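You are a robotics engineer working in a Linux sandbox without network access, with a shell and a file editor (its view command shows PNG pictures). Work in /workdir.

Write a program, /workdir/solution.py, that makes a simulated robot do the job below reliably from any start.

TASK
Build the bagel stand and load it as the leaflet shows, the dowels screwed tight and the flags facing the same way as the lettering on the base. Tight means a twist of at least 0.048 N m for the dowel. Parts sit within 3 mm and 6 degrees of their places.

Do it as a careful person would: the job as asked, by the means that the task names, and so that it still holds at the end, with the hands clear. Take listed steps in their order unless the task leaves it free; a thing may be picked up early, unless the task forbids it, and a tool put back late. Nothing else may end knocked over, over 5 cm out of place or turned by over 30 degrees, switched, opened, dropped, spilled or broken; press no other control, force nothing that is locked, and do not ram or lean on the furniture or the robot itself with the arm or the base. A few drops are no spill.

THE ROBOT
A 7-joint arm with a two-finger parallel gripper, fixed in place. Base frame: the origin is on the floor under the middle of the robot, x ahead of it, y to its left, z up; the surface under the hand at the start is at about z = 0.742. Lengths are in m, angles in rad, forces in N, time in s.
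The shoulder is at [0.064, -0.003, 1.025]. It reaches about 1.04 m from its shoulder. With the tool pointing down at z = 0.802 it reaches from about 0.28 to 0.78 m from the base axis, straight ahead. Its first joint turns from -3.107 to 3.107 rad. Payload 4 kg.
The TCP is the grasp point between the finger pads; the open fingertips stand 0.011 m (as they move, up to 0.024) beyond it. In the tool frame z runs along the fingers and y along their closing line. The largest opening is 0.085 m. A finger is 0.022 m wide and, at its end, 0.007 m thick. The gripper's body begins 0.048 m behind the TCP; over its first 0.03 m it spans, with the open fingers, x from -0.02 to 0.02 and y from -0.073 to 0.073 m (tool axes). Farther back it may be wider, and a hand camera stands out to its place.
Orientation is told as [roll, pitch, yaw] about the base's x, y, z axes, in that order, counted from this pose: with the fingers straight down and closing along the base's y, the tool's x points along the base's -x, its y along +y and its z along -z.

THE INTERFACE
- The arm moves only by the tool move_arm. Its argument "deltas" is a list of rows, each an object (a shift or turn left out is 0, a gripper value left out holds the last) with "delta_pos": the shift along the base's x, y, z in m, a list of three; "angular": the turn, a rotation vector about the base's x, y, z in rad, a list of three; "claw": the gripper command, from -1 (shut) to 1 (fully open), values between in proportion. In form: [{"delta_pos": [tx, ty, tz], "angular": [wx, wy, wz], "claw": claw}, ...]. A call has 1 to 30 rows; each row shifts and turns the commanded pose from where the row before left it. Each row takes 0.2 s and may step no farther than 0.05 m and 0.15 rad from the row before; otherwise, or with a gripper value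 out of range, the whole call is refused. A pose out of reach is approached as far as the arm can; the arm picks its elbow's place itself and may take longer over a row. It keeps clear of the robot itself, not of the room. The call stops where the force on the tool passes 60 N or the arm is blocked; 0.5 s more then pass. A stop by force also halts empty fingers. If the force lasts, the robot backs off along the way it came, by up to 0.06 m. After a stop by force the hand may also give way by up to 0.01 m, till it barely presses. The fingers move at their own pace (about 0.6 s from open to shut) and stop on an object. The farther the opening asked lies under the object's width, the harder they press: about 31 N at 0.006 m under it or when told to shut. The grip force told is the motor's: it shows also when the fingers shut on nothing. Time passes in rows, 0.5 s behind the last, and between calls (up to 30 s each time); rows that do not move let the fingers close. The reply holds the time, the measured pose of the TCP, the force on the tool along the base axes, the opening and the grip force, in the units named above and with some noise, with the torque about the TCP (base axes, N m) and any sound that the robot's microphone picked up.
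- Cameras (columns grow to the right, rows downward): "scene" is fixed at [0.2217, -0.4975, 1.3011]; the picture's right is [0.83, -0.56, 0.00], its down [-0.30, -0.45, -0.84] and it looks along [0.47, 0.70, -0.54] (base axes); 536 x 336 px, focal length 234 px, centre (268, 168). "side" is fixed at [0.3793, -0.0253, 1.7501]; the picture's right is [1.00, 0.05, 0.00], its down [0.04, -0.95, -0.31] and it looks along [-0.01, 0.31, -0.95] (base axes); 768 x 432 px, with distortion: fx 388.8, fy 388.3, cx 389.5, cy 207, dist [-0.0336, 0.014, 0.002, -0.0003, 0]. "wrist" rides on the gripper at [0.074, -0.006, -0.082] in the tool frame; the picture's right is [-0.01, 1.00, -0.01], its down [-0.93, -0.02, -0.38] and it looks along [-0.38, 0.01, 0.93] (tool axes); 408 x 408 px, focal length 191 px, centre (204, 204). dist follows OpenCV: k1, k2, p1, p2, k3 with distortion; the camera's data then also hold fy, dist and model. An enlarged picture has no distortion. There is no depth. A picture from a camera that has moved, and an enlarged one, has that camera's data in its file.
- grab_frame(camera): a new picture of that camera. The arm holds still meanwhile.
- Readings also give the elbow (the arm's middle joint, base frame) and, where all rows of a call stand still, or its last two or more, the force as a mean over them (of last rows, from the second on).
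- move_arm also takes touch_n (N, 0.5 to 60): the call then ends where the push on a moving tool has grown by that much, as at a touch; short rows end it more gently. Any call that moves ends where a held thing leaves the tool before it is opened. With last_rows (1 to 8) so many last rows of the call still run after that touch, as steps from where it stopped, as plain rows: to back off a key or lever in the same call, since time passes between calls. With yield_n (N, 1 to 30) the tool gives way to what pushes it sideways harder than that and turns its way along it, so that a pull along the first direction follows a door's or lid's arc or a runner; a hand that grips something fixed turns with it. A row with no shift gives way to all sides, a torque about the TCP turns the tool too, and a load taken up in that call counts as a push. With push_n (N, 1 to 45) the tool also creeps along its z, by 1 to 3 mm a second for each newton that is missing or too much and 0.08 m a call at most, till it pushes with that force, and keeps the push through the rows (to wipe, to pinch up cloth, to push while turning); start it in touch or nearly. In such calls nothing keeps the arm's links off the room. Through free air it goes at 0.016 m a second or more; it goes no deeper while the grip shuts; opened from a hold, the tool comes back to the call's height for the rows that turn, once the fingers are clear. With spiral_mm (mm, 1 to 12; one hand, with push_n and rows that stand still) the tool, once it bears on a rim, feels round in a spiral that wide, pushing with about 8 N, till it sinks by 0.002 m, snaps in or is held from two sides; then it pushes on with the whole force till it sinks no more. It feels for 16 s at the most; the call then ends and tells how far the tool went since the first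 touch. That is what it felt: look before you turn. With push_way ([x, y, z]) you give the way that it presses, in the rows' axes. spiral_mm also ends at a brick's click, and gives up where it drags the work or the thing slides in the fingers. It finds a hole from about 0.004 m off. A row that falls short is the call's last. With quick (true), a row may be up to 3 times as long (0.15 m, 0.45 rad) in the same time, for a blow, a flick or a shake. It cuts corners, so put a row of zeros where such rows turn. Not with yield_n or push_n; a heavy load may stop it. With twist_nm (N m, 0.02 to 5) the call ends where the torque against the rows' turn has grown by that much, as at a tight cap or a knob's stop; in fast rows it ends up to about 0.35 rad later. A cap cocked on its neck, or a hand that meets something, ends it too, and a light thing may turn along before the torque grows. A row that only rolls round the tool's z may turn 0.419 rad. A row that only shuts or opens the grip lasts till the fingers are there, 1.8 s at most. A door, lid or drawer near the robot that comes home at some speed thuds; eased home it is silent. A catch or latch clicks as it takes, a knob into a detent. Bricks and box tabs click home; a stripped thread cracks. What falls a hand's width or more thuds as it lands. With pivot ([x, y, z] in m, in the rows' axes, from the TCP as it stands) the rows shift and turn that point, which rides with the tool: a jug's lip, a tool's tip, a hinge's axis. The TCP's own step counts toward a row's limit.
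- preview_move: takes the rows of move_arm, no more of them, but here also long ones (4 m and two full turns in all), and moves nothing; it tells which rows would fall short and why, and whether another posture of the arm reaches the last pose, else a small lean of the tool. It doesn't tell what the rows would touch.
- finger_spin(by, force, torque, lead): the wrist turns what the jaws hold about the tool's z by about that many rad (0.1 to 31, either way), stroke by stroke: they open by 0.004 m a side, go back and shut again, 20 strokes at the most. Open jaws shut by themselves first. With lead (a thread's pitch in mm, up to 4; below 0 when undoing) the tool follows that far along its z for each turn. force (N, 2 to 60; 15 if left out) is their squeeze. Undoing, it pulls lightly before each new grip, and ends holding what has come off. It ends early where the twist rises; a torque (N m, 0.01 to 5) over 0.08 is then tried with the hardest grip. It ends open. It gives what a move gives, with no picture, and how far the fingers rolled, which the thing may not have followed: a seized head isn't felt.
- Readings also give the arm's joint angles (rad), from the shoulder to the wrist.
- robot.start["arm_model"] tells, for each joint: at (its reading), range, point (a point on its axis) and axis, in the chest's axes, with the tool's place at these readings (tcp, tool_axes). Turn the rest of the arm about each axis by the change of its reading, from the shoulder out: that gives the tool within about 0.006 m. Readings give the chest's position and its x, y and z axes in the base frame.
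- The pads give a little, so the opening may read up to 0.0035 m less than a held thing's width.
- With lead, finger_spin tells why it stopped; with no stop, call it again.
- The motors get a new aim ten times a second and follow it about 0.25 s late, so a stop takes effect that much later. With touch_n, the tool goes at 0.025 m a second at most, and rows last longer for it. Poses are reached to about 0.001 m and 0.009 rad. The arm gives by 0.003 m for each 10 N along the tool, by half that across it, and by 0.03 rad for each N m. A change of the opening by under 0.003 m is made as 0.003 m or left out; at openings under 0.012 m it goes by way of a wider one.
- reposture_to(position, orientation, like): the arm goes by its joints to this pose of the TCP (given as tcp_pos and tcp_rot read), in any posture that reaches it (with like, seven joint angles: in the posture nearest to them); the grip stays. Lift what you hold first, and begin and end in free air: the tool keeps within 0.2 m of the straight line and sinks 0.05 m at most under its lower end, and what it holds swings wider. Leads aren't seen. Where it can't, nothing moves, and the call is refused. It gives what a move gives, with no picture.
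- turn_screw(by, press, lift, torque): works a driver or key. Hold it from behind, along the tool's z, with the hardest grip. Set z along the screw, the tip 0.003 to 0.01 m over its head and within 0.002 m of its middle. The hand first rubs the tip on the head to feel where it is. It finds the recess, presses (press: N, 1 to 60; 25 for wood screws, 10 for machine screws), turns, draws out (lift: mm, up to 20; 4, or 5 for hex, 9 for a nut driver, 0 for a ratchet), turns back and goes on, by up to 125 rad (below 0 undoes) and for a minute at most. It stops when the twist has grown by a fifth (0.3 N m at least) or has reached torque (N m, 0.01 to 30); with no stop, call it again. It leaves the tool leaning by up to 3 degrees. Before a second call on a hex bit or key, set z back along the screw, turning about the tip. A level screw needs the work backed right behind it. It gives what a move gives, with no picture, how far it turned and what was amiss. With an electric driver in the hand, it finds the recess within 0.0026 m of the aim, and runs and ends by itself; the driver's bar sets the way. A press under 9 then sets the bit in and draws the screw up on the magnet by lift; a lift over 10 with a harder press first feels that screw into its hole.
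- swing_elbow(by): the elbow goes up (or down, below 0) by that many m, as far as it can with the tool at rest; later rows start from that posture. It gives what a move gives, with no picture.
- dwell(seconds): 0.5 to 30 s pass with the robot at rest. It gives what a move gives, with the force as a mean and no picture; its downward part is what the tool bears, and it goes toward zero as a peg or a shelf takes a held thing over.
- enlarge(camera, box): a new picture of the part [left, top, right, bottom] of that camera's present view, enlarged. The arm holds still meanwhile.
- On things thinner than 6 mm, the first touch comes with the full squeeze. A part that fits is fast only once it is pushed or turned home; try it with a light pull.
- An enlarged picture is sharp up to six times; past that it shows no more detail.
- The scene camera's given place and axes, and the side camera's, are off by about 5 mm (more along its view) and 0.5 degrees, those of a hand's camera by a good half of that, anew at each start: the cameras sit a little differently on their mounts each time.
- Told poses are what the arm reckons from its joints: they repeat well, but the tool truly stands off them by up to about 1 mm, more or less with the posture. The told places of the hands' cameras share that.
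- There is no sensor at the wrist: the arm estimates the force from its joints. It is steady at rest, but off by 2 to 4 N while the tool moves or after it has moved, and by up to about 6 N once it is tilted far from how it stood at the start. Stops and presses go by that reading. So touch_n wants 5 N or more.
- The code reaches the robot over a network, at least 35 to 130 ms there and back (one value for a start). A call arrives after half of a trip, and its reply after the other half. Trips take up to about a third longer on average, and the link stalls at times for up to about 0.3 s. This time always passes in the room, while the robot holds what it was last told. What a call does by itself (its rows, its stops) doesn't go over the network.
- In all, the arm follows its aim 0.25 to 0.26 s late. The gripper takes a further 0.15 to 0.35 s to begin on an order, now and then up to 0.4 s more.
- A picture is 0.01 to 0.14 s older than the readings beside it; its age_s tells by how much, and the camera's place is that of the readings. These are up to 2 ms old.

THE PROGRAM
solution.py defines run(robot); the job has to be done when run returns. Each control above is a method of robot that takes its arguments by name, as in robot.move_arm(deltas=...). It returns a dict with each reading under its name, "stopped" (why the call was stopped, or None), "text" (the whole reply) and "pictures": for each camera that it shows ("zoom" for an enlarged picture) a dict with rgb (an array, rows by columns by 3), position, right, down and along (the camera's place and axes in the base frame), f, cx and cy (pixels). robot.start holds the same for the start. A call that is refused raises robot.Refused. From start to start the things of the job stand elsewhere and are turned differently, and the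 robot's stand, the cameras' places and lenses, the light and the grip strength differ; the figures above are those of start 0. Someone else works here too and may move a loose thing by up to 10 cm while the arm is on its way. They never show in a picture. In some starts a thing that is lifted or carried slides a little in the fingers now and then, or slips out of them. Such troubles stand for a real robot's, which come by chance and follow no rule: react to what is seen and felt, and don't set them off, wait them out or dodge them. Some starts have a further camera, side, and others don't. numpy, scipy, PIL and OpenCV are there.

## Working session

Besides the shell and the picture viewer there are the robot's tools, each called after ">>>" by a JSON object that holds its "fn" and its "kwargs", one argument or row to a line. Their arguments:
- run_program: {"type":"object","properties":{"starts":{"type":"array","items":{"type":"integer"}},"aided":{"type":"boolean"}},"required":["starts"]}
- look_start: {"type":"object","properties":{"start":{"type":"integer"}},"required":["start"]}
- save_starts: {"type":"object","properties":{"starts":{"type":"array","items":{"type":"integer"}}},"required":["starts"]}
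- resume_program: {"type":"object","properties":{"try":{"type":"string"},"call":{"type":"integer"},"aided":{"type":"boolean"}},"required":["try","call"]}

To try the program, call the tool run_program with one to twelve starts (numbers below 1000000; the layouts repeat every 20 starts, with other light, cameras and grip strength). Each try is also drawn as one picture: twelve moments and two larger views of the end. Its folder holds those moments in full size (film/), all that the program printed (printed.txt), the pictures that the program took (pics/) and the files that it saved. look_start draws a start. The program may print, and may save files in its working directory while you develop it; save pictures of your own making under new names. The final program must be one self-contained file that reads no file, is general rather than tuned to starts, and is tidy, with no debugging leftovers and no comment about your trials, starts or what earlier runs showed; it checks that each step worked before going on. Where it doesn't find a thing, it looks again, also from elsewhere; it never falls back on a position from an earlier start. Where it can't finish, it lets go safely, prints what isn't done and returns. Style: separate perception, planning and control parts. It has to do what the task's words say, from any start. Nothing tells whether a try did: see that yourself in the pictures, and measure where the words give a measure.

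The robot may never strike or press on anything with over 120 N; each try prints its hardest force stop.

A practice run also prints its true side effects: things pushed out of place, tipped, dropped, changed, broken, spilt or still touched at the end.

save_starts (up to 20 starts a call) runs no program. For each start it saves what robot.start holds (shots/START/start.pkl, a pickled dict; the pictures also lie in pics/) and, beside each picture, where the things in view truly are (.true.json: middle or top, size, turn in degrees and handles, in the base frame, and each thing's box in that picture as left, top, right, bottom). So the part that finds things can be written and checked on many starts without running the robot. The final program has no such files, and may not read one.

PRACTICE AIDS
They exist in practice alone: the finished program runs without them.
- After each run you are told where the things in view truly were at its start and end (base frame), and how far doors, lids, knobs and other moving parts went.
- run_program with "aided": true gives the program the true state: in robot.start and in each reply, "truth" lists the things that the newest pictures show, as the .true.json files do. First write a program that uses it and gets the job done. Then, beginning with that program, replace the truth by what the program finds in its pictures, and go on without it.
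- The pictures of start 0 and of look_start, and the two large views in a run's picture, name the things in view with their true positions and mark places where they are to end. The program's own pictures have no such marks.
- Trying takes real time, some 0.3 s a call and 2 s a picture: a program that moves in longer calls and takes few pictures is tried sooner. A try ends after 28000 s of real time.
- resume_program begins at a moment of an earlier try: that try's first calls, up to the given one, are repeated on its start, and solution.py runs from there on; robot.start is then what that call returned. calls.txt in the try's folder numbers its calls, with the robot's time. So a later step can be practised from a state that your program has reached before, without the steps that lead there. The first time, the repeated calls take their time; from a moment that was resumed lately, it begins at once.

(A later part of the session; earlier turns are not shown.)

View /workdir/v/side_0.png

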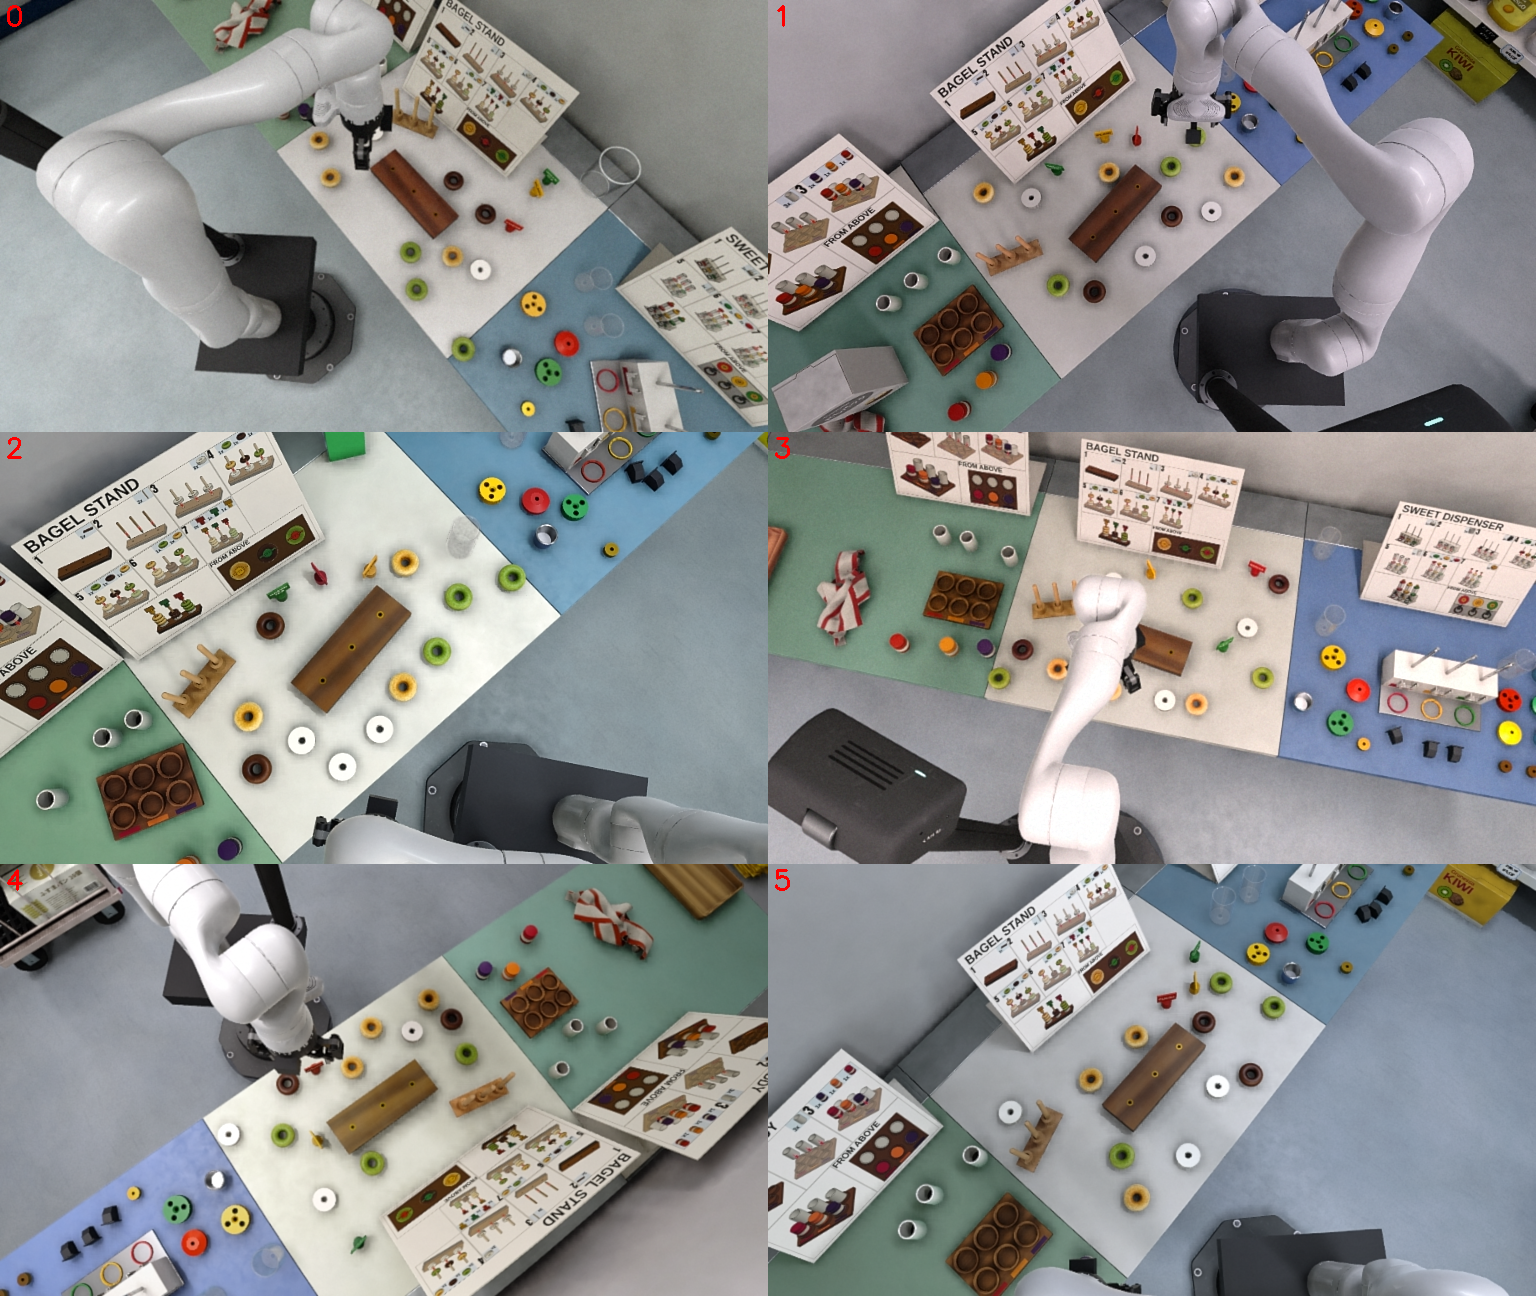

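View /workdir/v/wrist_0.png

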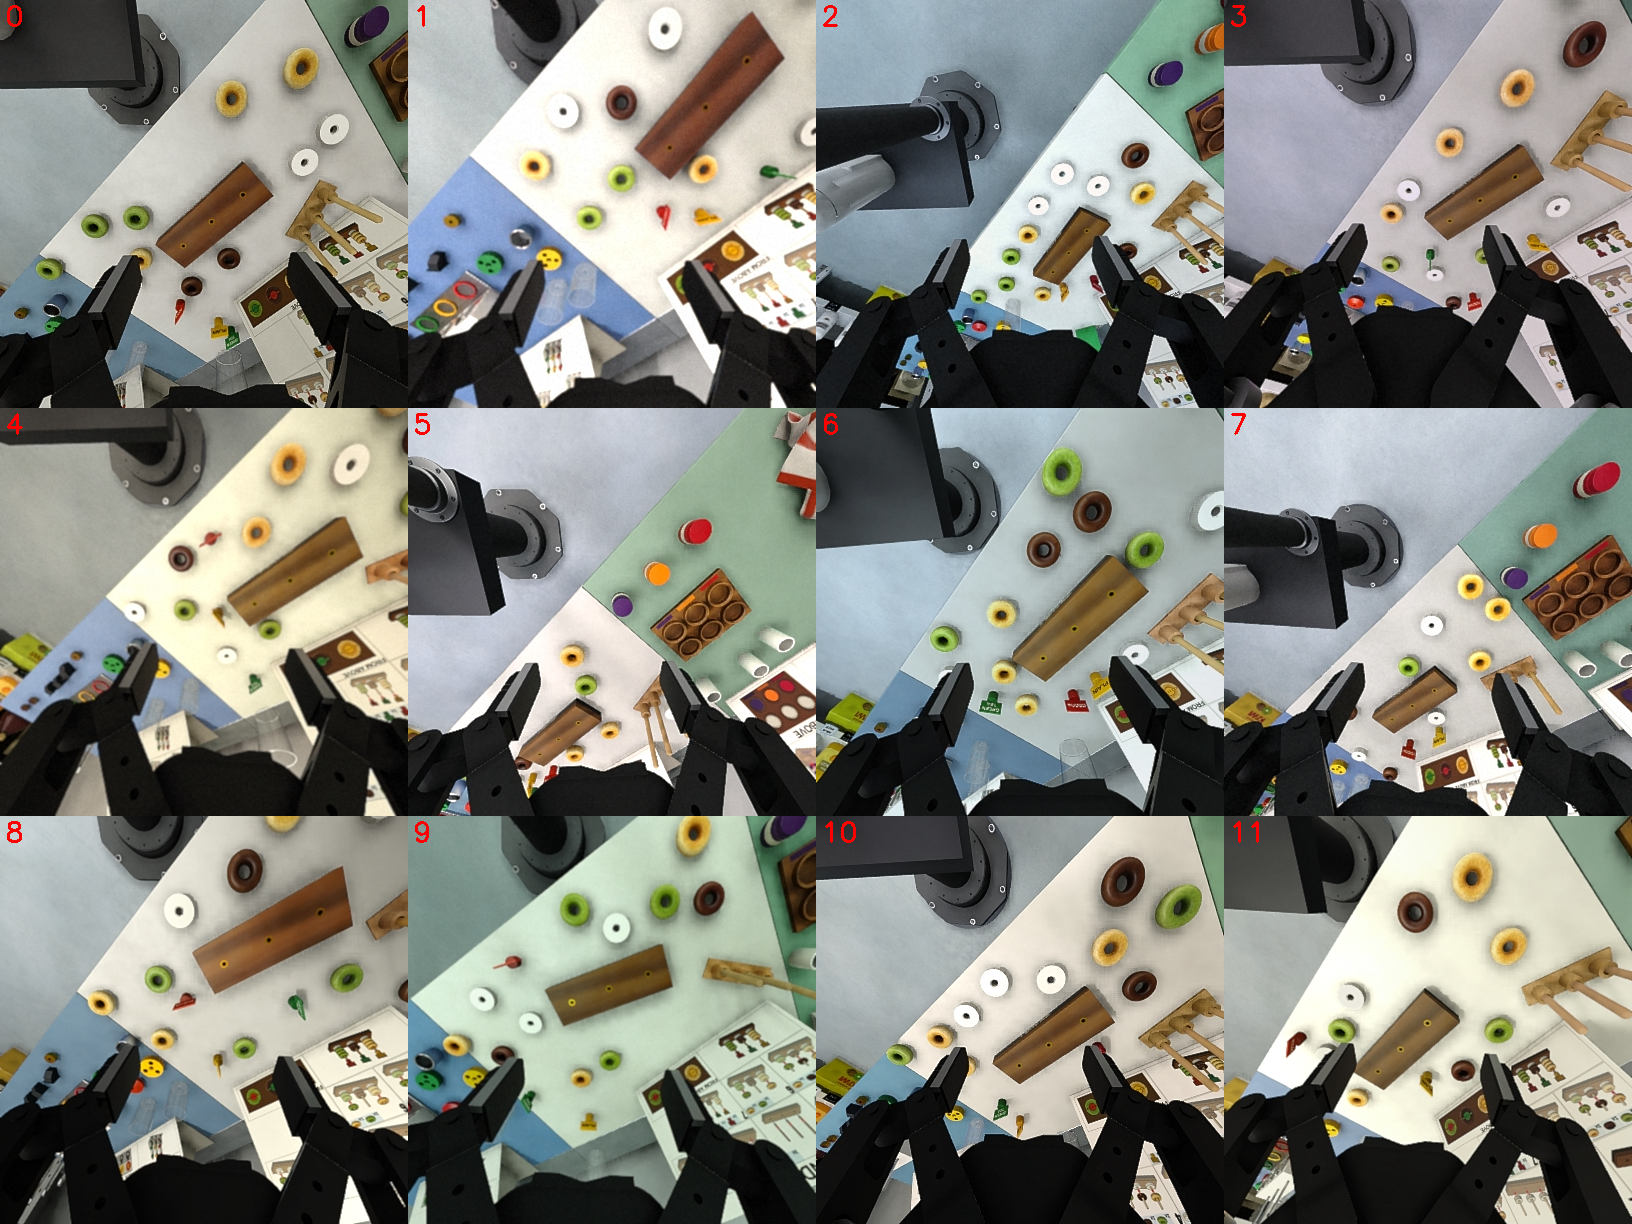

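View /workdir/v/wrist_12.png

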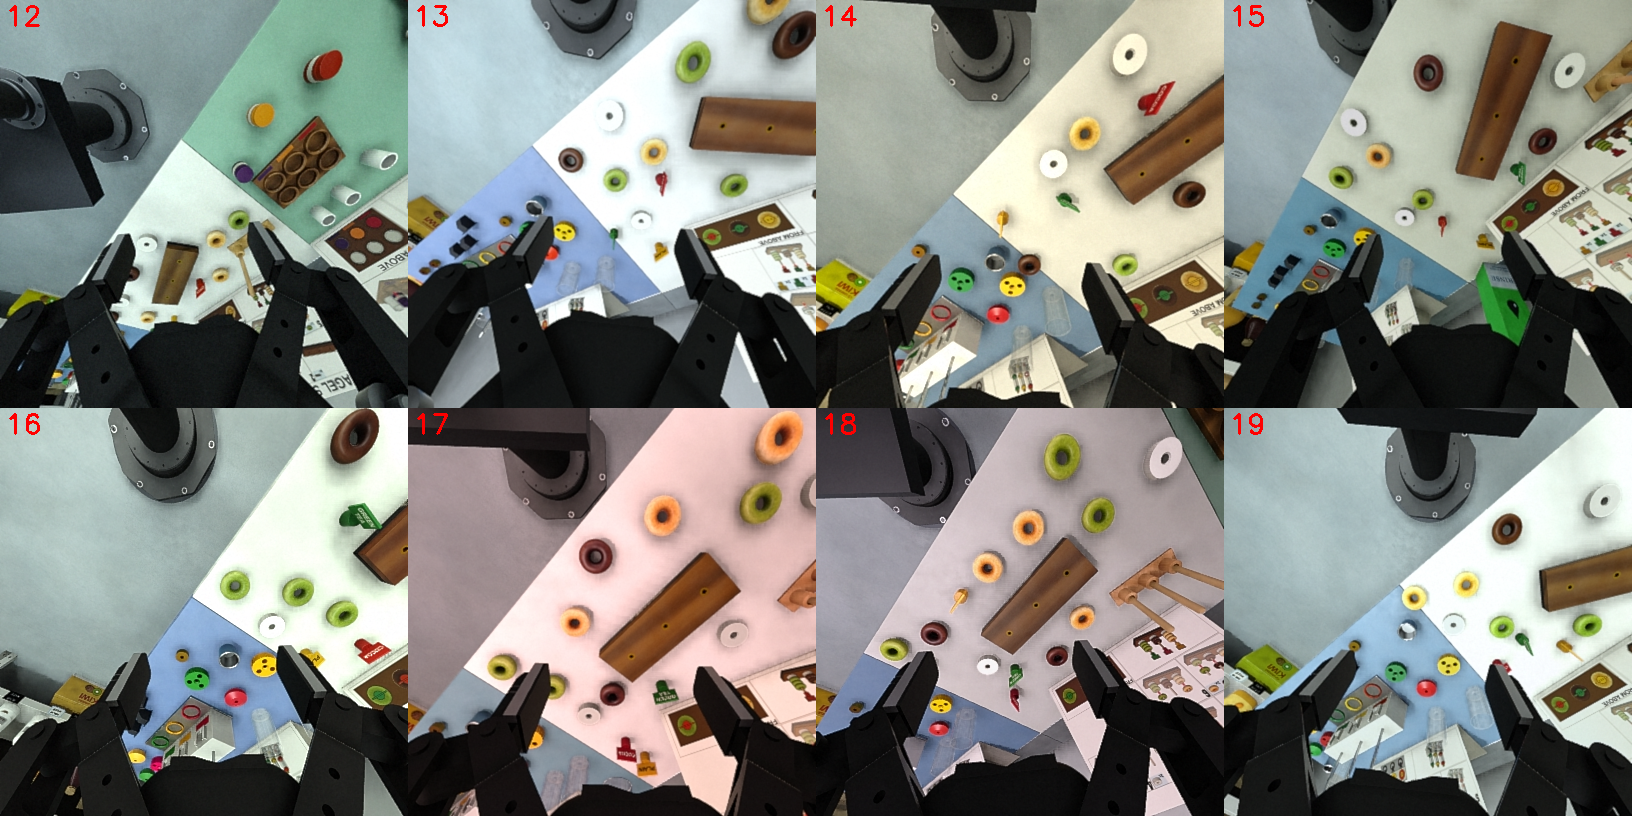

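```bash
cd /workdir; cat > dev/tr.py <<'E'
import pickle,json,glob,numpy as np
from scipy.spatial.transform import Rotation as Rot
for s in range(20):
    d=pickle.load(open(f'shots/{s}/start.pkl','rb'))
    T={}
    for f in glob.glob(f'shots/{s}/pics/*.true.json'):
        for t in json.load(open(f))['things']:
            T[(t['name'],tuple(t['centre']))]=t
    w=d['pictures']['wrist']
    R=Rot.from_euler('xyz',d['tcp_rot']).as_matrix()@np.diag([-1,1,-1])
    print(s,'cam',(R.T@(w['position']-d['tcp_pos'])).round(3),(R.T@w['along']).round(2),w['f'],w['rgb'].shape, 'dist' in w)
    S={}
    for (n,c),t in sorted(T.items()):
        S.setdefault(n,[]).append(t)
    for n,l in S.items(): print('    ',n,len(l),l[0]['size'],l[0]['foot_top_z'],[ (t['centre'][:2],t['yaw']) if 'flag' in n or 'dowel' in n else t['centre'][:2] for t in l],set(t['tilt'] for t in l), [k for k in l[0] if k not in('name','centre','size','yaw','tilt','foot_top_z','box')])
E
python3 dev/tr.py | cut -c1-200 | head -60; python3 dev/tr.py | grep cam; python3 dev/tr.py | grep -E "dowel|collar|plain" | awk '{$1=$1};1' | cut -c1-60 | sort | uniq | head -90 | sed 's/\[\[.*//; s/\[(.*//' | paste - - 
```

```text
0 cam [ 0.074 -0.005 -0.083] [-0.38  0.    0.93] 191.4 (408, 408, 3) False
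     cocoa flag 1 [0.048, 0.025, 0.05] [0.742, 0.792] [([0.689, 0.263], 153.0)] {0} []
     cocoa mini bagel 2 [0.057, 0.054, 0.022] [0.742, 0.764] [[0.537, 0.389], [0.623, 0.296]] {0} []
     collar 3 [0.052, 0.052, 0.015] [0.742, 0.757] [[0.249, 0.573], [0.308, 0.53], [0.605, 0.145]] {0} []
     dowel 2 [0.012, 0.012, 0.141] [0.747, 0.889] [([0.373, 0.585], -112.0), ([0.423, 0.565], -112.0)] {3} []
     green tea flag 1 [0.048, 0.025, 0.05] [0.742, 0.792] [([0.8, 0.405], 131.0)] {0} []
     green tea mini bagel 3 [0.057, 0.054, 0.022] [0.742, 0.764] [[0.424, 0.183], [0.442, 0.088], [0.558, -0.048]] {0} []
     plain flag 1 [0.048, 0.025, 0.05] [0.742, 0.792] [([0.762, 0.368], 106.0)] {0} []
     plain mini bagel 3 [0.057, 0.054, 0.022] [0.742, 0.764] [[0.153, 0.496], [0.197, 0.382], [0.533, 0.177]] {0} []
1 cam [ 0.084 -0.003 -0.085] [-0.37  0.04  0.93] 194.9 (408, 408, 3) False
     cocoa flag 1 [0.047, 0.024, 0.049] [0.734, 0.783] [([0.557, 0.387], -4.0)] {0} []
     cocoa mini bagel 2 [0.055, 0.053, 0.022] [0.734, 0.756] [[0.158, 0.47], [0.352, 0.289]] {0} []
     collar 3 [0.051, 0.051, 0.015] [0.734, 0.749] [[0.249, 0.351], [0.368, 0.189], [0.387, 0.649]] {0} []
     dowel 2 [0.011, 0.011, 0.138] [0.739, 0.878] [([0.215, 0.718], -154.0), ([0.236, 0.676], -154.0)] {3} []
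     green tea flag 1 [0.047, 0.024, 0.049] [0.734, 0.783] [([0.465, 0.591], 81.0)] {0} []
     green tea mini bagel 3 [0.055, 0.053, 0.022] [0.734, 0.756] [[0.169, 0.56], [0.485, 0.295], [0.572, 0.231]] {0} []
     plain flag 1 [0.047, 0.024, 0.049] [0.734, 0.783] [([0.561, 0.473], -76.0)] {0} []
     plain mini bagel 3 [0.055, 0.053, 0.022] [0.734, 0.756] [[0.397, 0.776], [0.463, 0.454], [0.464, 0.131]] {0} []
2 cam [ 0.085  0.002 -0.087] [-0.47 -0.05  0.88] 191.7 (408, 408, 3) False
     cocoa flag 1 [0.048, 0.025, 0.05] [0.746, 0.796] [([0.433, 0.578], -131.0)] {0} []
     cocoa mini bagel 2 [0.056, 0.054, 0.022] [0.746, 0.768] [[0.038, 0.615], [0.316, 0.655]] {0} []
     collar 3 [0.052, 0.052, 0.015] [0.746, 0.762] [[0.073, 0.456], [0.106, 0.543], [0.156, 0.401]] {0} []
     dowel 2 [0.011, 0.011, 0.14] [0.752, 0.893] [([0.135, 0.775], -116.0), ([0.178, 0.754], -116.0)] {3} []
     green tea flag 1 [0.048, 0.025, 0.05] [0.746, 0.796] [([0.383, 0.65], -47.0)] {0} []
     green tea mini bagel 3 [0.056, 0.054, 0.022] [0.746, 0.768] [[0.328, 0.319], [0.447, 0.296], [0.509, 0.195]] {0} []
     plain flag 1 [0.048, 0.025, 0.05] [0.746, 0.796] [([0.467, 0.482], 157.0)] {0} []
     plain mini bagel 3 [0.056, 0.054, 0.022] [0.746, 0.768] [[0.131, 0.654], [0.245, 0.372], [0.498, 0.415]] {0} []
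3 cam [ 0.077  0.007 -0.085] [-0.49 -0.04  0.87] 180.4 (408, 408, 3) False
     cocoa flag 1 [0.047, 0.024, 0.049] [0.732, 0.78] [([0.79, 0.468], 123.0)] {0} []
     cocoa mini bagel 2 [0.055, 0.053, 0.022] [0.732, 0.753] [[0.159, 0.569], [0.823, 0.405]] {0} []
     collar 3 [0.051, 0.051, 0.015] [0.732, 0.747] [[0.405, 0.281], [0.447, 0.622], [0.683, 0.342]] {0} []
     dowel 2 [0.011, 0.011, 0.138] [0.737, 0.875] [([0.251, 0.646], -113.0), ([0.294, 0.628], -113.0)] {3} []
     green tea flag 1 [0.047, 0.024, 0.049] [0.732, 0.78] [([0.603, 0.329], 1.0)] {0} []
     green tea mini bagel 3 [0.055, 0.053, 0.022] [0.732, 0.753] [[0.077, 0.53], [0.603, 0.481], [0.645, 0.212]] {0} []
     plain flag 1 [0.047, 0.024, 0.049] [0.732, 0.78] [([0.545, 0.596], -96.0)] {0} []
     plain mini bagel 3 [0.055, 0.053, 0.022] [0.732, 0.753] [[0.214, 0.479], [0.303, 0.37], [0.468, 0.236]] {0} []
4 cam [ 0.081 -0.005 -0.082] [-0.46 -0.05  0.89] 177.6 (408, 408, 3) False
     cocoa flag 1 [0.048, 0.025, 0.049] [0.74, 0.79] [([0.332, 0.291], 119.0)] {0} []
     cocoa mini bagel 2 [0.056, 0.053, 0.022] [0.74, 0.762] [[0.181, 0.615], [0.373, 0.229]] {0} []
     collar 3 [0.051, 0.051, 0.015] [0.74, 0.755] [[0.22, 0.518], [0.504, 0.104], [0.632, 0.34]] {0} []
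     dowel 2 [0.011, 0.011, 0.14] [0.746, 0.886] [([0.346, 0.726], -151.0), ([0.373, 0.684], -151.0)] {3} []
     green tea flag 1 [0.048, 0.025, 0.049] [0.74, 0.79] [([0.719, 0.424], 141.0)] {0} []
     green tea mini bagel 3 [0.056, 0.053, 0.022] [0.74, 0.762] [[0.268, 0.652], [0.495, 0.231], [0.543, 0.442]] {0} []
     plain flag 1 [0.048, 0.025, 0.049] [0.74, 0.79] [([0.502, 0.312], 39.0)] {0} []
     plain mini bagel 3 [0.056, 0.053, 0.022] [0.74, 0.762] [[0.134, 0.556], [0.219, 0.418], [0.322, 0.379]] {0} []
5 cam [ 0.081 -0.001 -0.085] [-0.38  0.07  0.92] 169.6 (408, 408, 3) False
     cocoa flag 1 [0.047, 0.025, 0.049] [0.749, 0.799] [([0.705, 0.299], 99.0)] {0} []
     cocoa mini bagel 2 [0.056, 0.053, 0.022] [0.749, 0.771] [[0.514, 0.119], [0.649, 0.214]] {0} []
     collar 3 [0.051, 0.051, 0.015] [0.749, 0.765] [[0.338, 0.273], [0.45, 0.659], [0.489, 0.196]] {0} []
     dowel 2 [0.011, 0.011, 0.139] [0.755, 0.895] [([0.343, 0.614], -116.0), ([0.39, 0.59], -116.0)] {3} []
     green tea flag 1 [0.047, 0.025, 0.049] [0.749, 0.799] [([0.83, 0.223], -31.0)] {0} []
     green tea mini bagel 3 [0.056, 0.053, 0.022] [0.749, 0.771] [[0.344, 0.415], [0.681, 0.044], [0.752, 0.164]] {0} []
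     plain flag 1 [0.047, 0.025, 0.049] [0.749, 0.799] [([0.741, 0.229], -1.0)] {0} []
     plain mini bagel 3 [0.056, 0.053, 0.022] [0.749, 0.771] [[0.255, 0.386], [0.518, 0.48], [0.619, 0.374]] {0} []
6 cam [ 0.077 -0.002 -0.082] [-0.38 -0.06  0.92] 182.1 (408, 408, 3) False
     cocoa flag 1 [0.051, 0.027, 0.053] [0.737, 0.791] [([0.551, 0.458], 85.0)] {0} []
     cocoa mini bagel 2 [0.061, 0.058, 0.024] [0.737, 0.761] [[0.146, 0.473], [0.198, 0.393]] {0} []
     collar 3 [0.056, 0.056, 0.016] [0.737, 0.754] [[0.159, 0.667], [0.43, 0.585], [0.475, 0.161]] {0} []
     dowel 2 [0.012, 0.012, 0.151] [0.743, 0.895] [([0.293, 0.708], -127.0), ([0.334, 0.677], -127.0)] {3} []
     green tea flag 1 [0.051, 0.027, 0.053] [0.737, 0.791] [([0.546, 0.254], 75.0)] {0} []
0 cam [ 0.074 -0.005 -0.083] [-0.38  0.    0.93] 191.4 (408, 408, 3) False
1 cam [ 0.084 -0.003 -0.085] [-0.37  0.04  0.93] 194.9 (408, 408, 3) False
2 cam [ 0.085  0.002 -0.087] [-0.47 -0.05  0.88] 191.7 (408, 408, 3) False
3 cam [ 0.077  0.007 -0.085] [-0.49 -0.04  0.87] 180.4 (408, 408, 3) False
4 cam [ 0.081 -0.005 -0.082] [-0.46 -0.05  0.89] 177.6 (408, 408, 3) False
5 cam [ 0.081 -0.001 -0.085] [-0.38  0.07  0.92] 169.6 (408, 408, 3) False
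6 cam [ 0.077 -0.002 -0.082] [-0.38 -0.06  0.92] 182.1 (408, 408, 3) False
7 cam [ 0.081  0.003 -0.082] [-0.36 -0.04  0.93] 174.6 (408, 408, 3) False
8 cam [ 0.081 -0.002 -0.086] [-0.47 -0.01  0.88] 189.8 (408, 408, 3) False
9 cam [ 0.08   0.004 -0.081] [-0.38  0.06  0.92] 191.8 (408, 408, 3) False
10 cam [ 0.082  0.003 -0.084] [-0.47 -0.04  0.88] 168.3 (408, 408, 3) False
11 cam [ 0.083  0.005 -0.087] [-0.5  -0.02  0.87] 199.5 (408, 408, 3) False
12 cam [ 0.082  0.003 -0.084] [-0.5   0.06  0.86] 160.3 (408, 408, 3) False
13 cam [ 0.077 -0.003 -0.083] [-0.5  -0.    0.86] 177.0 (408, 408, 3) False
14 cam [ 0.078 -0.    -0.081] [-0.37  0.01  0.93] 185.5 (408, 408, 3) False
15 cam [ 0.083 -0.005 -0.085] [-0.49 -0.02  0.87] 178.8 (408, 408, 3) False
16 cam [ 0.077  0.006 -0.083] [-0.42 -0.03  0.91] 173.6 (408, 408, 3) False
17 cam [ 0.075 -0.004 -0.08 ] [-0.36  0.01  0.93] 197.1 (408, 408, 3) False
18 cam [ 0.079  0.003 -0.082] [-0.46  0.05  0.89] 184.6 (408, 408, 3) False
19 cam [ 0.076  0.002 -0.081] [-0.35 -0.01  0.94] 170.1 (408, 408, 3) False
collar 3 [0.05, 0.05, 0.015] [0.742, 0.757] 	collar 3 [0.05, 0.05, 0.015] [0.744, 0.759] 
collar 3 [0.05, 0.05, 0.015] [0.749, 0.764] 	collar 3 [0.051, 0.051, 0.015] [0.732, 0.747] 
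collar 3 [0.051, 0.051, 0.015] [0.734, 0.749] 	collar 3 [0.051, 0.051, 0.015] [0.737, 0.752] 
collar 3 [0.051, 0.051, 0.015] [0.739, 0.754] 	collar 3 [0.051, 0.051, 0.015] [0.739, 0.754] 
collar 3 [0.051, 0.051, 0.015] [0.74, 0.755] 	collar 3 [0.051, 0.051, 0.015] [0.749, 0.765] 
collar 3 [0.052, 0.052, 0.015] [0.732, 0.748] 	collar 3 [0.052, 0.052, 0.015] [0.742, 0.757] 
collar 3 [0.052, 0.052, 0.015] [0.746, 0.762] 	collar 3 [0.052, 0.052, 0.015] [0.748, 0.763] 
collar 3 [0.053, 0.053, 0.016] [0.732, 0.748] 	collar 3 [0.053, 0.053, 0.016] [0.745, 0.76] 
collar 3 [0.054, 0.054, 0.016] [0.73, 0.746] 	collar 3 [0.054, 0.054, 0.016] [0.746, 0.762] 
collar 3 [0.056, 0.056, 0.016] [0.737, 0.754] 	collar 3 [0.056, 0.056, 0.017] [0.733, 0.749] 
dowel 2 [0.011, 0.011, 0.136] [0.75, 0.886] 	dowel 2 [0.011, 0.011, 0.136] [0.754, 0.891] 
dowel 2 [0.011, 0.011, 0.137] [0.747, 0.884] 	dowel 2 [0.011, 0.011, 0.138] [0.737, 0.875] 
dowel 2 [0.011, 0.011, 0.138] [0.739, 0.878] 	dowel 2 [0.011, 0.011, 0.138] [0.742, 0.881] 
dowel 2 [0.011, 0.011, 0.138] [0.744, 0.882] 	dowel 2 [0.011, 0.011, 0.139] [0.755, 0.895] 
dowel 2 [0.011, 0.011, 0.141] [0.738, 0.879] 	dowel 2 [0.011, 0.011, 0.14] [0.745, 0.885] 
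dowel 2 [0.011, 0.011, 0.14] [0.746, 0.886] 	dowel 2 [0.011, 0.011, 0.14] [0.752, 0.893] 
dowel 2 [0.012, 0.012, 0.141] [0.747, 0.889] 	dowel 2 [0.012, 0.012, 0.141] [0.753, 0.895] 
dowel 2 [0.012, 0.012, 0.144] [0.738, 0.882] 	dowel 2 [0.012, 0.012, 0.144] [0.75, 0.895] 
dowel 2 [0.012, 0.012, 0.146] [0.736, 0.882] 	dowel 2 [0.012, 0.012, 0.146] [0.752, 0.898] 
dowel 2 [0.012, 0.012, 0.151] [0.743, 0.895] 	dowel 2 [0.012, 0.012, 0.152] [0.739, 0.891] 
plain flag 1 [0.046, 0.024, 0.048] [0.742, 0.79] 	plain flag 1 [0.046, 0.024, 0.048] [0.744, 0.792] 
plain flag 1 [0.046, 0.024, 0.048] [0.749, 0.797] 	plain flag 1 [0.047, 0.024, 0.049] [0.732, 0.78] 
plain flag 1 [0.047, 0.024, 0.049] [0.734, 0.783] 	plain flag 1 [0.047, 0.024, 0.049] [0.737, 0.786] 
plain flag 1 [0.047, 0.024, 0.049] [0.738, 0.787] 	plain flag 1 [0.047, 0.025, 0.049] [0.749, 0.799] 
plain flag 1 [0.048, 0.025, 0.049] [0.739, 0.789] 	plain flag 1 [0.048, 0.025, 0.049] [0.74, 0.79] 
plain flag 1 [0.048, 0.025, 0.05] [0.732, 0.782] 	plain flag 1 [0.048, 0.025, 0.05] [0.742, 0.792] 
plain flag 1 [0.048, 0.025, 0.05] [0.746, 0.796] 	plain flag 1 [0.048, 0.025, 0.05] [0.748, 0.798] 
plain flag 1 [0.049, 0.025, 0.051] [0.732, 0.783] 	plain flag 1 [0.049, 0.025, 0.051] [0.744, 0.795] 
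plain flag 1 [0.05, 0.026, 0.052] [0.73, 0.782] 	plain flag 1 [0.05, 0.026, 0.052] [0.746, 0.798] 
plain flag 1 [0.051, 0.027, 0.053] [0.737, 0.791] 	plain flag 1 [0.052, 0.027, 0.054] [0.733, 0.786] 
plain mini bagel 3 [0.055, 0.052, 0.021] [0.742, 0.763] 	plain mini bagel 3 [0.055, 0.052, 0.021] [0.744, 0.766] 
plain mini bagel 3 [0.055, 0.052, 0.021] [0.749, 0.77] 	plain mini bagel 3 [0.055, 0.053, 0.022] [0.732, 0.753] 
plain mini bagel 3 [0.055, 0.053, 0.022] [0.734, 0.756] 	plain mini bagel 3 [0.055, 0.053, 0.022] [0.738, 0.76] 
plain mini bagel 3 [0.056, 0.053, 0.022] [0.737, 0.758] 	plain mini bagel 3 [0.056, 0.053, 0.022] [0.739, 0.761] 
plain mini bagel 3 [0.056, 0.053, 0.022] [0.74, 0.762] 	plain mini bagel 3 [0.056, 0.053, 0.022] [0.749, 0.771] 
plain mini bagel 3 [0.056, 0.054, 0.022] [0.732, 0.754] 	plain mini bagel 3 [0.056, 0.054, 0.022] [0.746, 0.768] 
plain mini bagel 3 [0.057, 0.054, 0.022] [0.742, 0.764] 	plain mini bagel 3 [0.057, 0.054, 0.022] [0.748, 0.77] 
plain mini bagel 3 [0.058, 0.055, 0.022] [0.732, 0.755] 	plain mini bagel 3 [0.058, 0.055, 0.023] [0.744, 0.767] 
plain mini bagel 3 [0.059, 0.056, 0.023] [0.73, 0.753] 	plain mini bagel 3 [0.059, 0.056, 0.023] [0.746, 0.769] 
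plain mini bagel 3 [0.061, 0.058, 0.024] [0.733, 0.756] 	plain mini bagel 3 [0.061, 0.058, 0.024] [0.737, 0.761] Exception ignored on flushing sys.stdout:
BrokenPipeError: [Errno 32] Broken pipe
```

>>> {"fn": "look_start", "kwargs": {
  "start": 2
}}

```text
clock: 0.0
tcp_pos: [0.0083, 0.376, 1.0972]
tcp_rot: [0.0, 0.0, 0.0]
force: [0.0, 0.0, 0.0]
ft_torque: [0.0, 0.0, 0.0]
opening: 0.0853
finger_force: 0.0
joint angles: [1.691, 0.161, -0.014, 1.517, 0.002, 1.464, 1.435]
elbow: [0.0569, 0.0671, 1.44]
chest position: [-0.0001, -0.0, 1.0248]
chest axes: [[1.0, 0.0002, 0.0], [-0.0002, 1.0, 0.0], [0.0, 0.0, 1.0]]
pictures: runs/002_start2/pics/000_scene.png, runs/002_start2/pics/000_wrist.png, runs/002_start2/pics/000_side.png
```

```bash
cd /workdir; cat > dev/lib.py <<'E'
import numpy as np, cv2, pickle, json
from scipy.spatial.transform import Rotation as Rot
R0=np.diag([-1.,1.,-1.])
def rot_of(rpy): return Rot.from_euler('xyz',rpy).as_matrix()@R0
def rpy_of(R): return Rot.from_matrix(R@R0).as_euler('xyz')
def Rz(a): return Rot.from_rotvec([0,0,a]).as_matrix()
def Ry(a): return Rot.from_rotvec([0,a,0]).as_matrix()
def Rx(a): return Rot.from_rotvec([a,0,0]).as_matrix()
class Arm:
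    def __init__(s,robot):
        s.r=robot; s.last=robot.start; s.sync(); s.claw=1.0; s.n=0
    def sync(s):
        s.p=np.array(s.last['tcp_pos']); s.R=rot_of(s.last['tcp_rot'])
    def go(s,p=None,R=None,claw=None,step=0.045,astep=0.14,hold=0,**kw):
        p=s.p if p is None else np.array(p,float); R=s.R if R is None else R
        d=p-s.p; w=Rot.from_matrix(R@s.R.T).as_rotvec()
        n=max(1,int(np.ceil(max(np.linalg.norm(d)/step,np.linalg.norm(w)/astep))))
        rows=[dict(delta_pos=(d/n).tolist(),angular=(w/n).tolist()) for i in range(n)]+[dict(delta_pos=[0,0,0]) for i in range(hold)]
        if claw is not None: rows[0]['claw']=float(claw)
        for k in range(0,len(rows),30):
            s.last=s.r.move_arm(deltas=rows[k:k+30],**kw)
            if s.last['stopped']:
                print('STOP',s.last['stopped']); s.sync(); return s.last
        s.p=p; s.R=R
        return s.last
    def grip(s,w): return s.go(claw=np.clip(w/0.085*2-1,-1,1))
    def show(s,tag=''):
        l=s.last; print(tag,'t',l['clock'],'p',l['tcp_pos'],'r',l['tcp_rot'],'F',l['force'],'T',l['ft_torque'],'o',l['opening'],l['finger_force'],'q',l['joint angles'],l['stopped'])
    def pic(s,cam='wrist'):
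        r=s.r.grab_frame(camera=cam); s.rep=r; return r['pictures'][cam]
    def zoom(s,box,cam='wrist'):
        r=s.r.enlarge(camera=cam,box=[int(b) for b in box]); s.rep=r; return r['pictures']['zoom']
def proj(c,P):
    d=np.asarray(P,float)-np.array(c['position']); z=d@np.array(c['along'])
    return np.stack([c['cx']+c['f']*(d@np.array(c['right']))/z,c['cy']+c['f']*(d@np.array(c['down']))/z],-1)
def unproj(c,uv,z):
    uv=np.asarray(uv,float)
    d=np.array(c['along'])+((uv[...,:1]-c['cx'])*np.array(c['right'])+(uv[...,1:]-c['cy'])*np.array(c['down']))/c['f']
    return np.array(c['position'])+d*((z-c['position'][2])/d[...,2:])
E
cat > dev/e1.py <<'E'
def run(robot):
    a=Arm(robot)
    print(json.dumps(robot.start.get('truth')))
    print([m for m in dir(robot) if not m.startswith('_')])
    z=a.zoom([0,0,340,230],'side'); print({k:(v if k!='rgb' else v.shape) for k,v in z.items()}); print(a.rep['text'])
    a.zoom([40,90,200,220],'side')
    a.zoom([150,0,330,130],'side')
    a.zoom([140,190,280,300],'side')
    a.zoom([250,110,430,290],'side')
    yaw=np.radians(50)
    r=a.go([0.2,0.3,1.0],Rz(yaw)@R0); print(r['text']); print(r.keys(), r['pictures'].keys())
    a.pic()
    r=a.go([0.33,0.55,0.98],Rz(yaw)@Ry(-0.5)@R0); a.show()
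    a.pic(); print(a.rep['text'])
    z=a.zoom([0,0,408,408]); print({k:(v if k!='rgb' else v.shape) for k,v in z.items()})
    z=a.zoom([100,50,300,250]);print({k:(v if k!='rgb' else v.shape) for k,v in z.items()})
    r=a.go([0.17,0.33,0.85],Rz(yaw)@Ry(-0.5)@R0); a.show()
    a.pic()
    z=a.zoom([100,50,300,250])
E
cat dev/lib.py dev/e1.py > solution.py
```

```text
(no output)
```

>>> {"fn": "run_program", "kwargs": {
  "starts": [2],
  "aided": true
}}

```text
start 2: the program ran to its end; ended at 8 s after 14 calls; force stops 0; side effects: none; picture: runs/003_start2/film.png
truly, at the start (base frame, m): collar middle [0.156, 0.401, 0.754], turned 115.0 degrees; plain mini bagel middle [0.131, 0.654, 0.757], turned -62.0 degrees; plain mini bagel middle [0.245, 0.372, 0.757], turned -63.0 degrees; plain mini bagel middle [0.498, 0.415, 0.757], turned 20.0 degrees; plain flag middle [0.467, 0.482, 0.771], turned 157.0 degrees; collar middle [0.073, 0.456, 0.754], turned -65.0 degrees; cocoa mini bagel middle [0.316, 0.655, 0.757], turned -61.0 degrees; cocoa mini bagel middle [0.038, 0.615, 0.757], turned -172.0 degrees; green tea flag middle [0.383, 0.65, 0.771], turned -47.0 degrees; collar middle [0.106, 0.543, 0.754], turned 147.0 degrees; green tea mini bagel middle [0.328, 0.319, 0.757], turned 161.0 degrees; green tea mini bagel middle [0.447, 0.296, 0.757], turned -168.0 degrees; green tea mini bagel middle [0.509, 0.195, 0.757], turned 106.0 degrees; cocoa flag middle [0.433, 0.578, 0.771], turned -131.0 degrees; dowel middle [0.135, 0.775, 0.822], turned -116.0 degrees; dowel middle [0.178, 0.754, 0.822], turned -116.0 degrees
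truly, at the end (base frame, m): collar middle [0.156, 0.401, 0.754], turned 115.0 degrees; plain mini bagel middle [0.131, 0.654, 0.757], turned -62.0 degrees; plain mini bagel middle [0.245, 0.372, 0.757], turned -63.0 degrees; plain mini bagel middle [0.498, 0.415, 0.757], turned 20.0 degrees; plain flag middle [0.467, 0.482, 0.771], turned 157.0 degrees; collar middle [0.073, 0.456, 0.754], turned -65.0 degrees; cocoa mini bagel middle [0.316, 0.655, 0.757], turned -61.0 degrees; cocoa mini bagel middle [0.038, 0.615, 0.757], turned -172.0 degrees; green tea flag middle [0.383, 0.65, 0.771], turned -47.0 degrees; collar middle [0.106, 0.543, 0.754], turned 147.0 degrees; green tea mini bagel middle [0.328, 0.319, 0.757], turned 161.0 degrees; green tea mini bagel middle [0.447, 0.296, 0.757], turned -168.0 degrees; green tea mini bagel middle [0.509, 0.195, 0.757], turned 106.0 degrees; cocoa flag middle [0.433, 0.578, 0.771], turned -131.0 degrees; dowel middle [0.135, 0.775, 0.822], turned -116.0 degrees; dowel middle [0.178, 0.754, 0.822], turned -116.0 degrees
056, 0.054, 0.022], "yaw": -168.0, "tilt": 0, "foot_top_z": [0.746, 0.768]}, {"name": "green tea mini bagel", "centre": [0.509, 0.195, 0.757], "size": [0.056, 0.054, 0.022], "yaw": 106.0, "tilt": 0, "foot_top_z": [0.746, 0.768]}, {"name": "cocoa flag", "centre": [0.433, 0.578, 0.771], "size": [0.048, 0.025, 0.05], "yaw": -131.0, "tilt": 0, "foot_top_z": [0.746, 0.796]}, {"name": "dowel", "centre": [0.135, 0.775, 0.822], "size": [0.011, 0.011, 0.14], "yaw": -116.0, "tilt": 3, "foot_top_z": [0.752, 0.893]}, {"name": "dowel", "centre": [0.178, 0.754, 0.822], "size": [0.011, 0.011, 0.14], "yaw": -116.0, "tilt": 3, "foot_top_z": [0.752, 0.893]}]
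['Refused', 'start']
{'position': array([0.1025, 0.3859, 1.8276]), 'right': array([ 0.1916, -0.9815,  0.    ]), 'down': array([-0.96  , -0.1874, -0.2082]), 'along': array([ 0.2043,  0.0399, -0.9781]), 'f': 1019.6, 'cx': 746.5, 'cy': 399.0, 'age_s': 0.022, 'rgb': (435, 768, 3)}
1.85 times; it has an f, cx and cy of its own
clock: 2.2
tcp_pos: [0.2004, 0.2998, 1.0001]
tcp_rot: [0.007, 0.002, 0.872]
force: [0.3, 0.4, 0.5]
ft_torque: [-0.17, 0.1, -0.02]
opening: 0.0853
finger_force: 0.1
joint angles: [0.684, 0.138, -0.494, 1.885, 0.063, 1.134, 2.813]
elbow: [0.1071, 0.0302, 1.4421]
joints allow a turn about the tool's z of: [5.934, -1.571]
chest position: [-0.0001, -0.0, 1.0248]
chest axes: [[1.0, 0.0, 0.0], [0.0, 1.0, 0.0], [0.0, 0.0, 1.0]]
dict_keys(['stopped', 'text', 'clock', 'tcp_pos', 'tcp_rot', 'force', 'ft_torque', 'opening', 'finger_force', 'joint angles', 'elbow', "joints allow a turn about the tool's z of", 'chest position', 'chest axes', 'truth', 'pictures']) dict_keys([])
 t 4.2 p [0.3301, 0.5501, 0.9793] r [0.002, -0.499, 0.869] F [-0.4, 0.2, 0.2] T [-0.05, -0.06, -0.09] o 0.0853 0.1 q [0.974, 0.503, -0.323, 1.574, 0.525, 0.672, 2.442] None
taken
{'position': array([0.2537, 0.4621, 1.0144]), 'right': array([-0.7257,  0.688 ,  0.0069]), 'down': array([0.3821, 0.3947, 0.8356]), 'along': array([ 0.5722,  0.609 , -0.5493]), 'f': 191.7, 'cx': 204.0, 'cy': 204.0, 'age_s': 0.02, 'rgb': (408, 408, 3)}
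{'position': array([0.2537, 0.4621, 1.0144]), 'right': array([-0.7257,  0.6879,  0.007 ]), 'down': array([0.3819, 0.3944, 0.8358]), 'along': array([ 0.5723,  0.6093, -0.549 ]), 'f': 391.0, 'cx': 212.2, 'cy': 314.2, 'age_s': 0.026, 'rgb': (408, 408, 3)}
 t 8.3 p [0.1705, 0.3294, 0.8499] r [0.002, -0.506, 0.871] F [-0.5, 0.6, 1.0] T [-0.23, 0.14, -0.08] o 0.0853 0.0 q [0.705, 0.588, -1.093, 2.531, 1.74, 0.859, 0.792] None
```

```bash
cd /workdir; ls runs/003_start2 runs/003_start2/*/; cat runs/003_start2/calls.txt; cat > dev/m.py <<'E'
import cv2,sys,numpy as np
# montage: out cols scale files...
out,n,sc=sys.argv[1],int(sys.argv[2]),float(sys.argv[3])
g=[]
for f in sys.argv[4:]:
    im=cv2.imread(f); im=cv2.resize(im,None,fx=sc,fy=sc,interpolation=cv2.INTER_CUBIC if sc>1 else cv2.INTER_AREA)
    cv2.putText(im,f.split('/')[-1][:-4],(3,12),0,0.4,(0,0,255),1); g.append(im)
H=max(i.shape[0] for i in g);W=max(i.shape[1] for i in g)
g=[np.pad(i,((0,H-i.shape[0]),(0,W-i.shape[1]),(0,0))) for i in g]
while len(g)%n: g.append(g[0]*0)
cv2.imwrite(out,np.vstack([np.hstack(g[i:i+n]) for i in range(0,len(g),n)]))
E
python3 dev/m.py v/a.png 2 1 $(ls runs/003_start2/pics/*zoom.png | head -4)
```

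```text
runs/003_start2:
calls.txt
film
film.png
pics
printed.txt
solution.py

runs/003_start2/film/:
00_0s.png
01_0s.png
02_0s.png
03_8s.png
04_8s.png
05_8s.png
06_8s.png
07_8s.png
08_8s.png
09_8s.png
10_8s.png
11_8s.png

runs/003_start2/pics/:
000_scene.json
000_scene.png
000_side.json
000_side.png
000_wrist.json
000_wrist.png
001_zoom.json
001_zoom.png
002_zoom.json
002_zoom.png
003_zoom.json
003_zoom.png
004_zoom.json
004_zoom.png
005_zoom.json
005_zoom.png
007_wrist.json
007_wrist.png
009_wrist.json
009_wrist.png
010_zoom.json
010_zoom.png
011_zoom.json
011_zoom.png
014_wrist.json
014_wrist.png
015_zoom.json
015_zoom.png
1 0.1 s enlarge
2 0.1 s enlarge
3 0.2 s enlarge
4 0.2 s enlarge
5 0.3 s enlarge
6 2.2 s move_arm
7 2.3 s grab_frame
8 4.2 s move_arm
9 4.3 s grab_frame
10 4.3 s enlarge
11 4.4 s enlarge
12 8.3 s move_arm
13 8.3 s grab_frame
14 8.4 s enlarge
```

View /workdir/v/a.png

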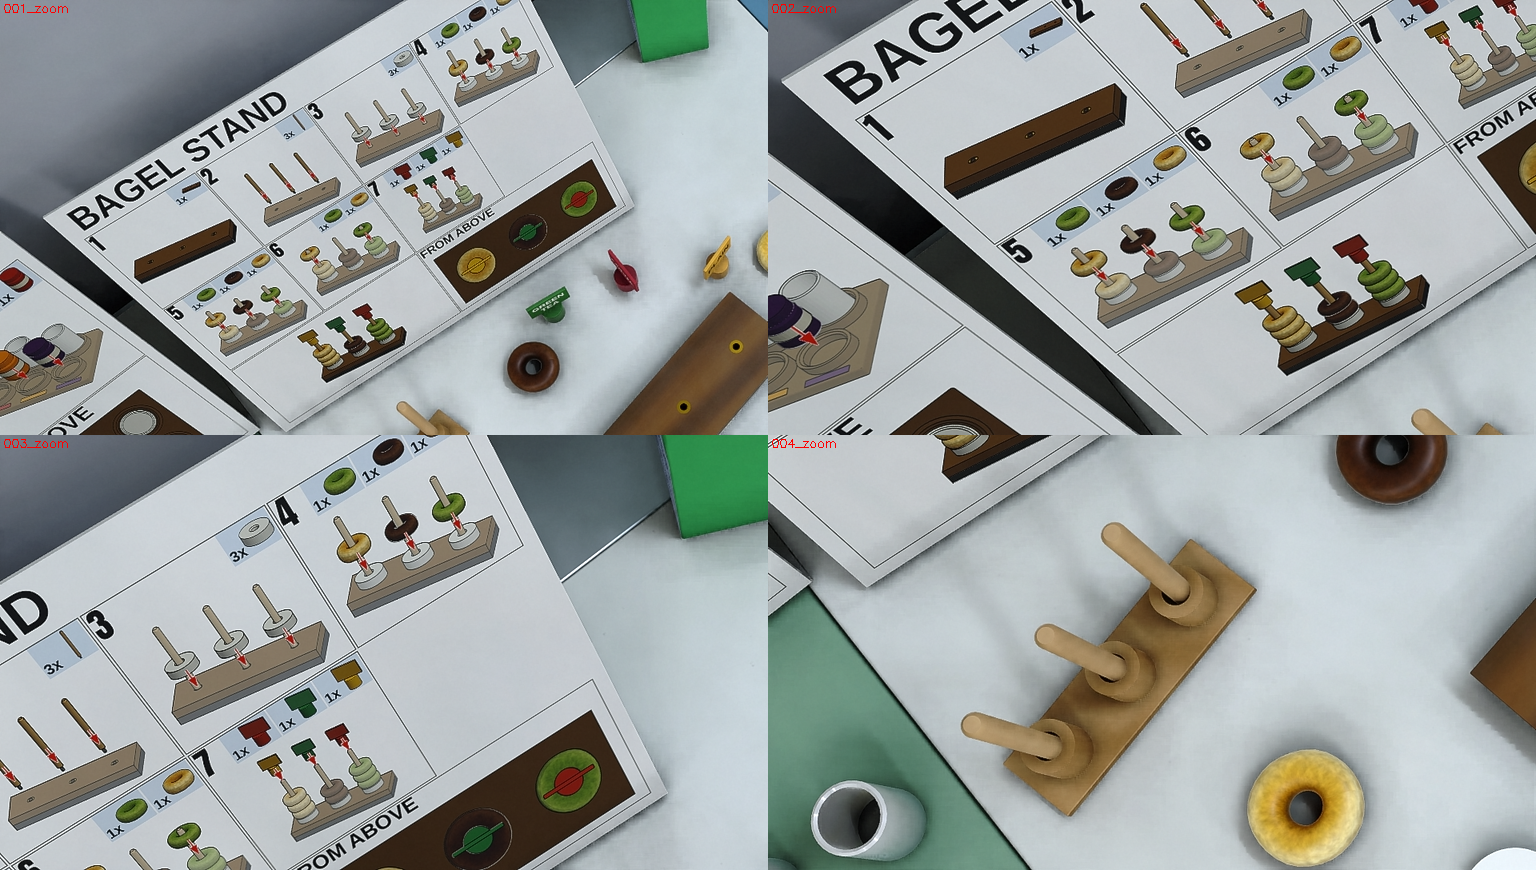

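```bash
cd /workdir; P=runs/003_start2/pics; python3 dev/m.py v/a.png 3 1.3 $P/007*png $P/009*png $P/010*png $P/011*png $P/014*png $P/015*png; cut -c1-600 runs/003_start2/printed.txt | head -1
```

```text
[{"name": "collar", "centre": [0.156, 0.401, 0.754], "size": [0.052, 0.052, 0.015], "yaw": 115.0, "tilt": 0, "foot_top_z": [0.746, 0.762]}, {"name": "plain mini bagel", "centre": [0.131, 0.654, 0.757], "size": [0.056, 0.054, 0.022], "yaw": -62.0, "tilt": 0, "foot_top_z": [0.746, 0.768]}, {"name": "plain mini bagel", "centre": [0.245, 0.372, 0.757], "size": [0.056, 0.054, 0.022], "yaw": -63.0, "tilt": 0, "foot_top_z": [0.746, 0.768]}, {"name": "plain mini bagel", "centre": [0.498, 0.415, 0.757], "size": [0.056, 0.054, 0.022], "yaw": 20.0, "tilt": 0, "foot_top_z": [0.746, 0.768]}, {"name": "plai
```

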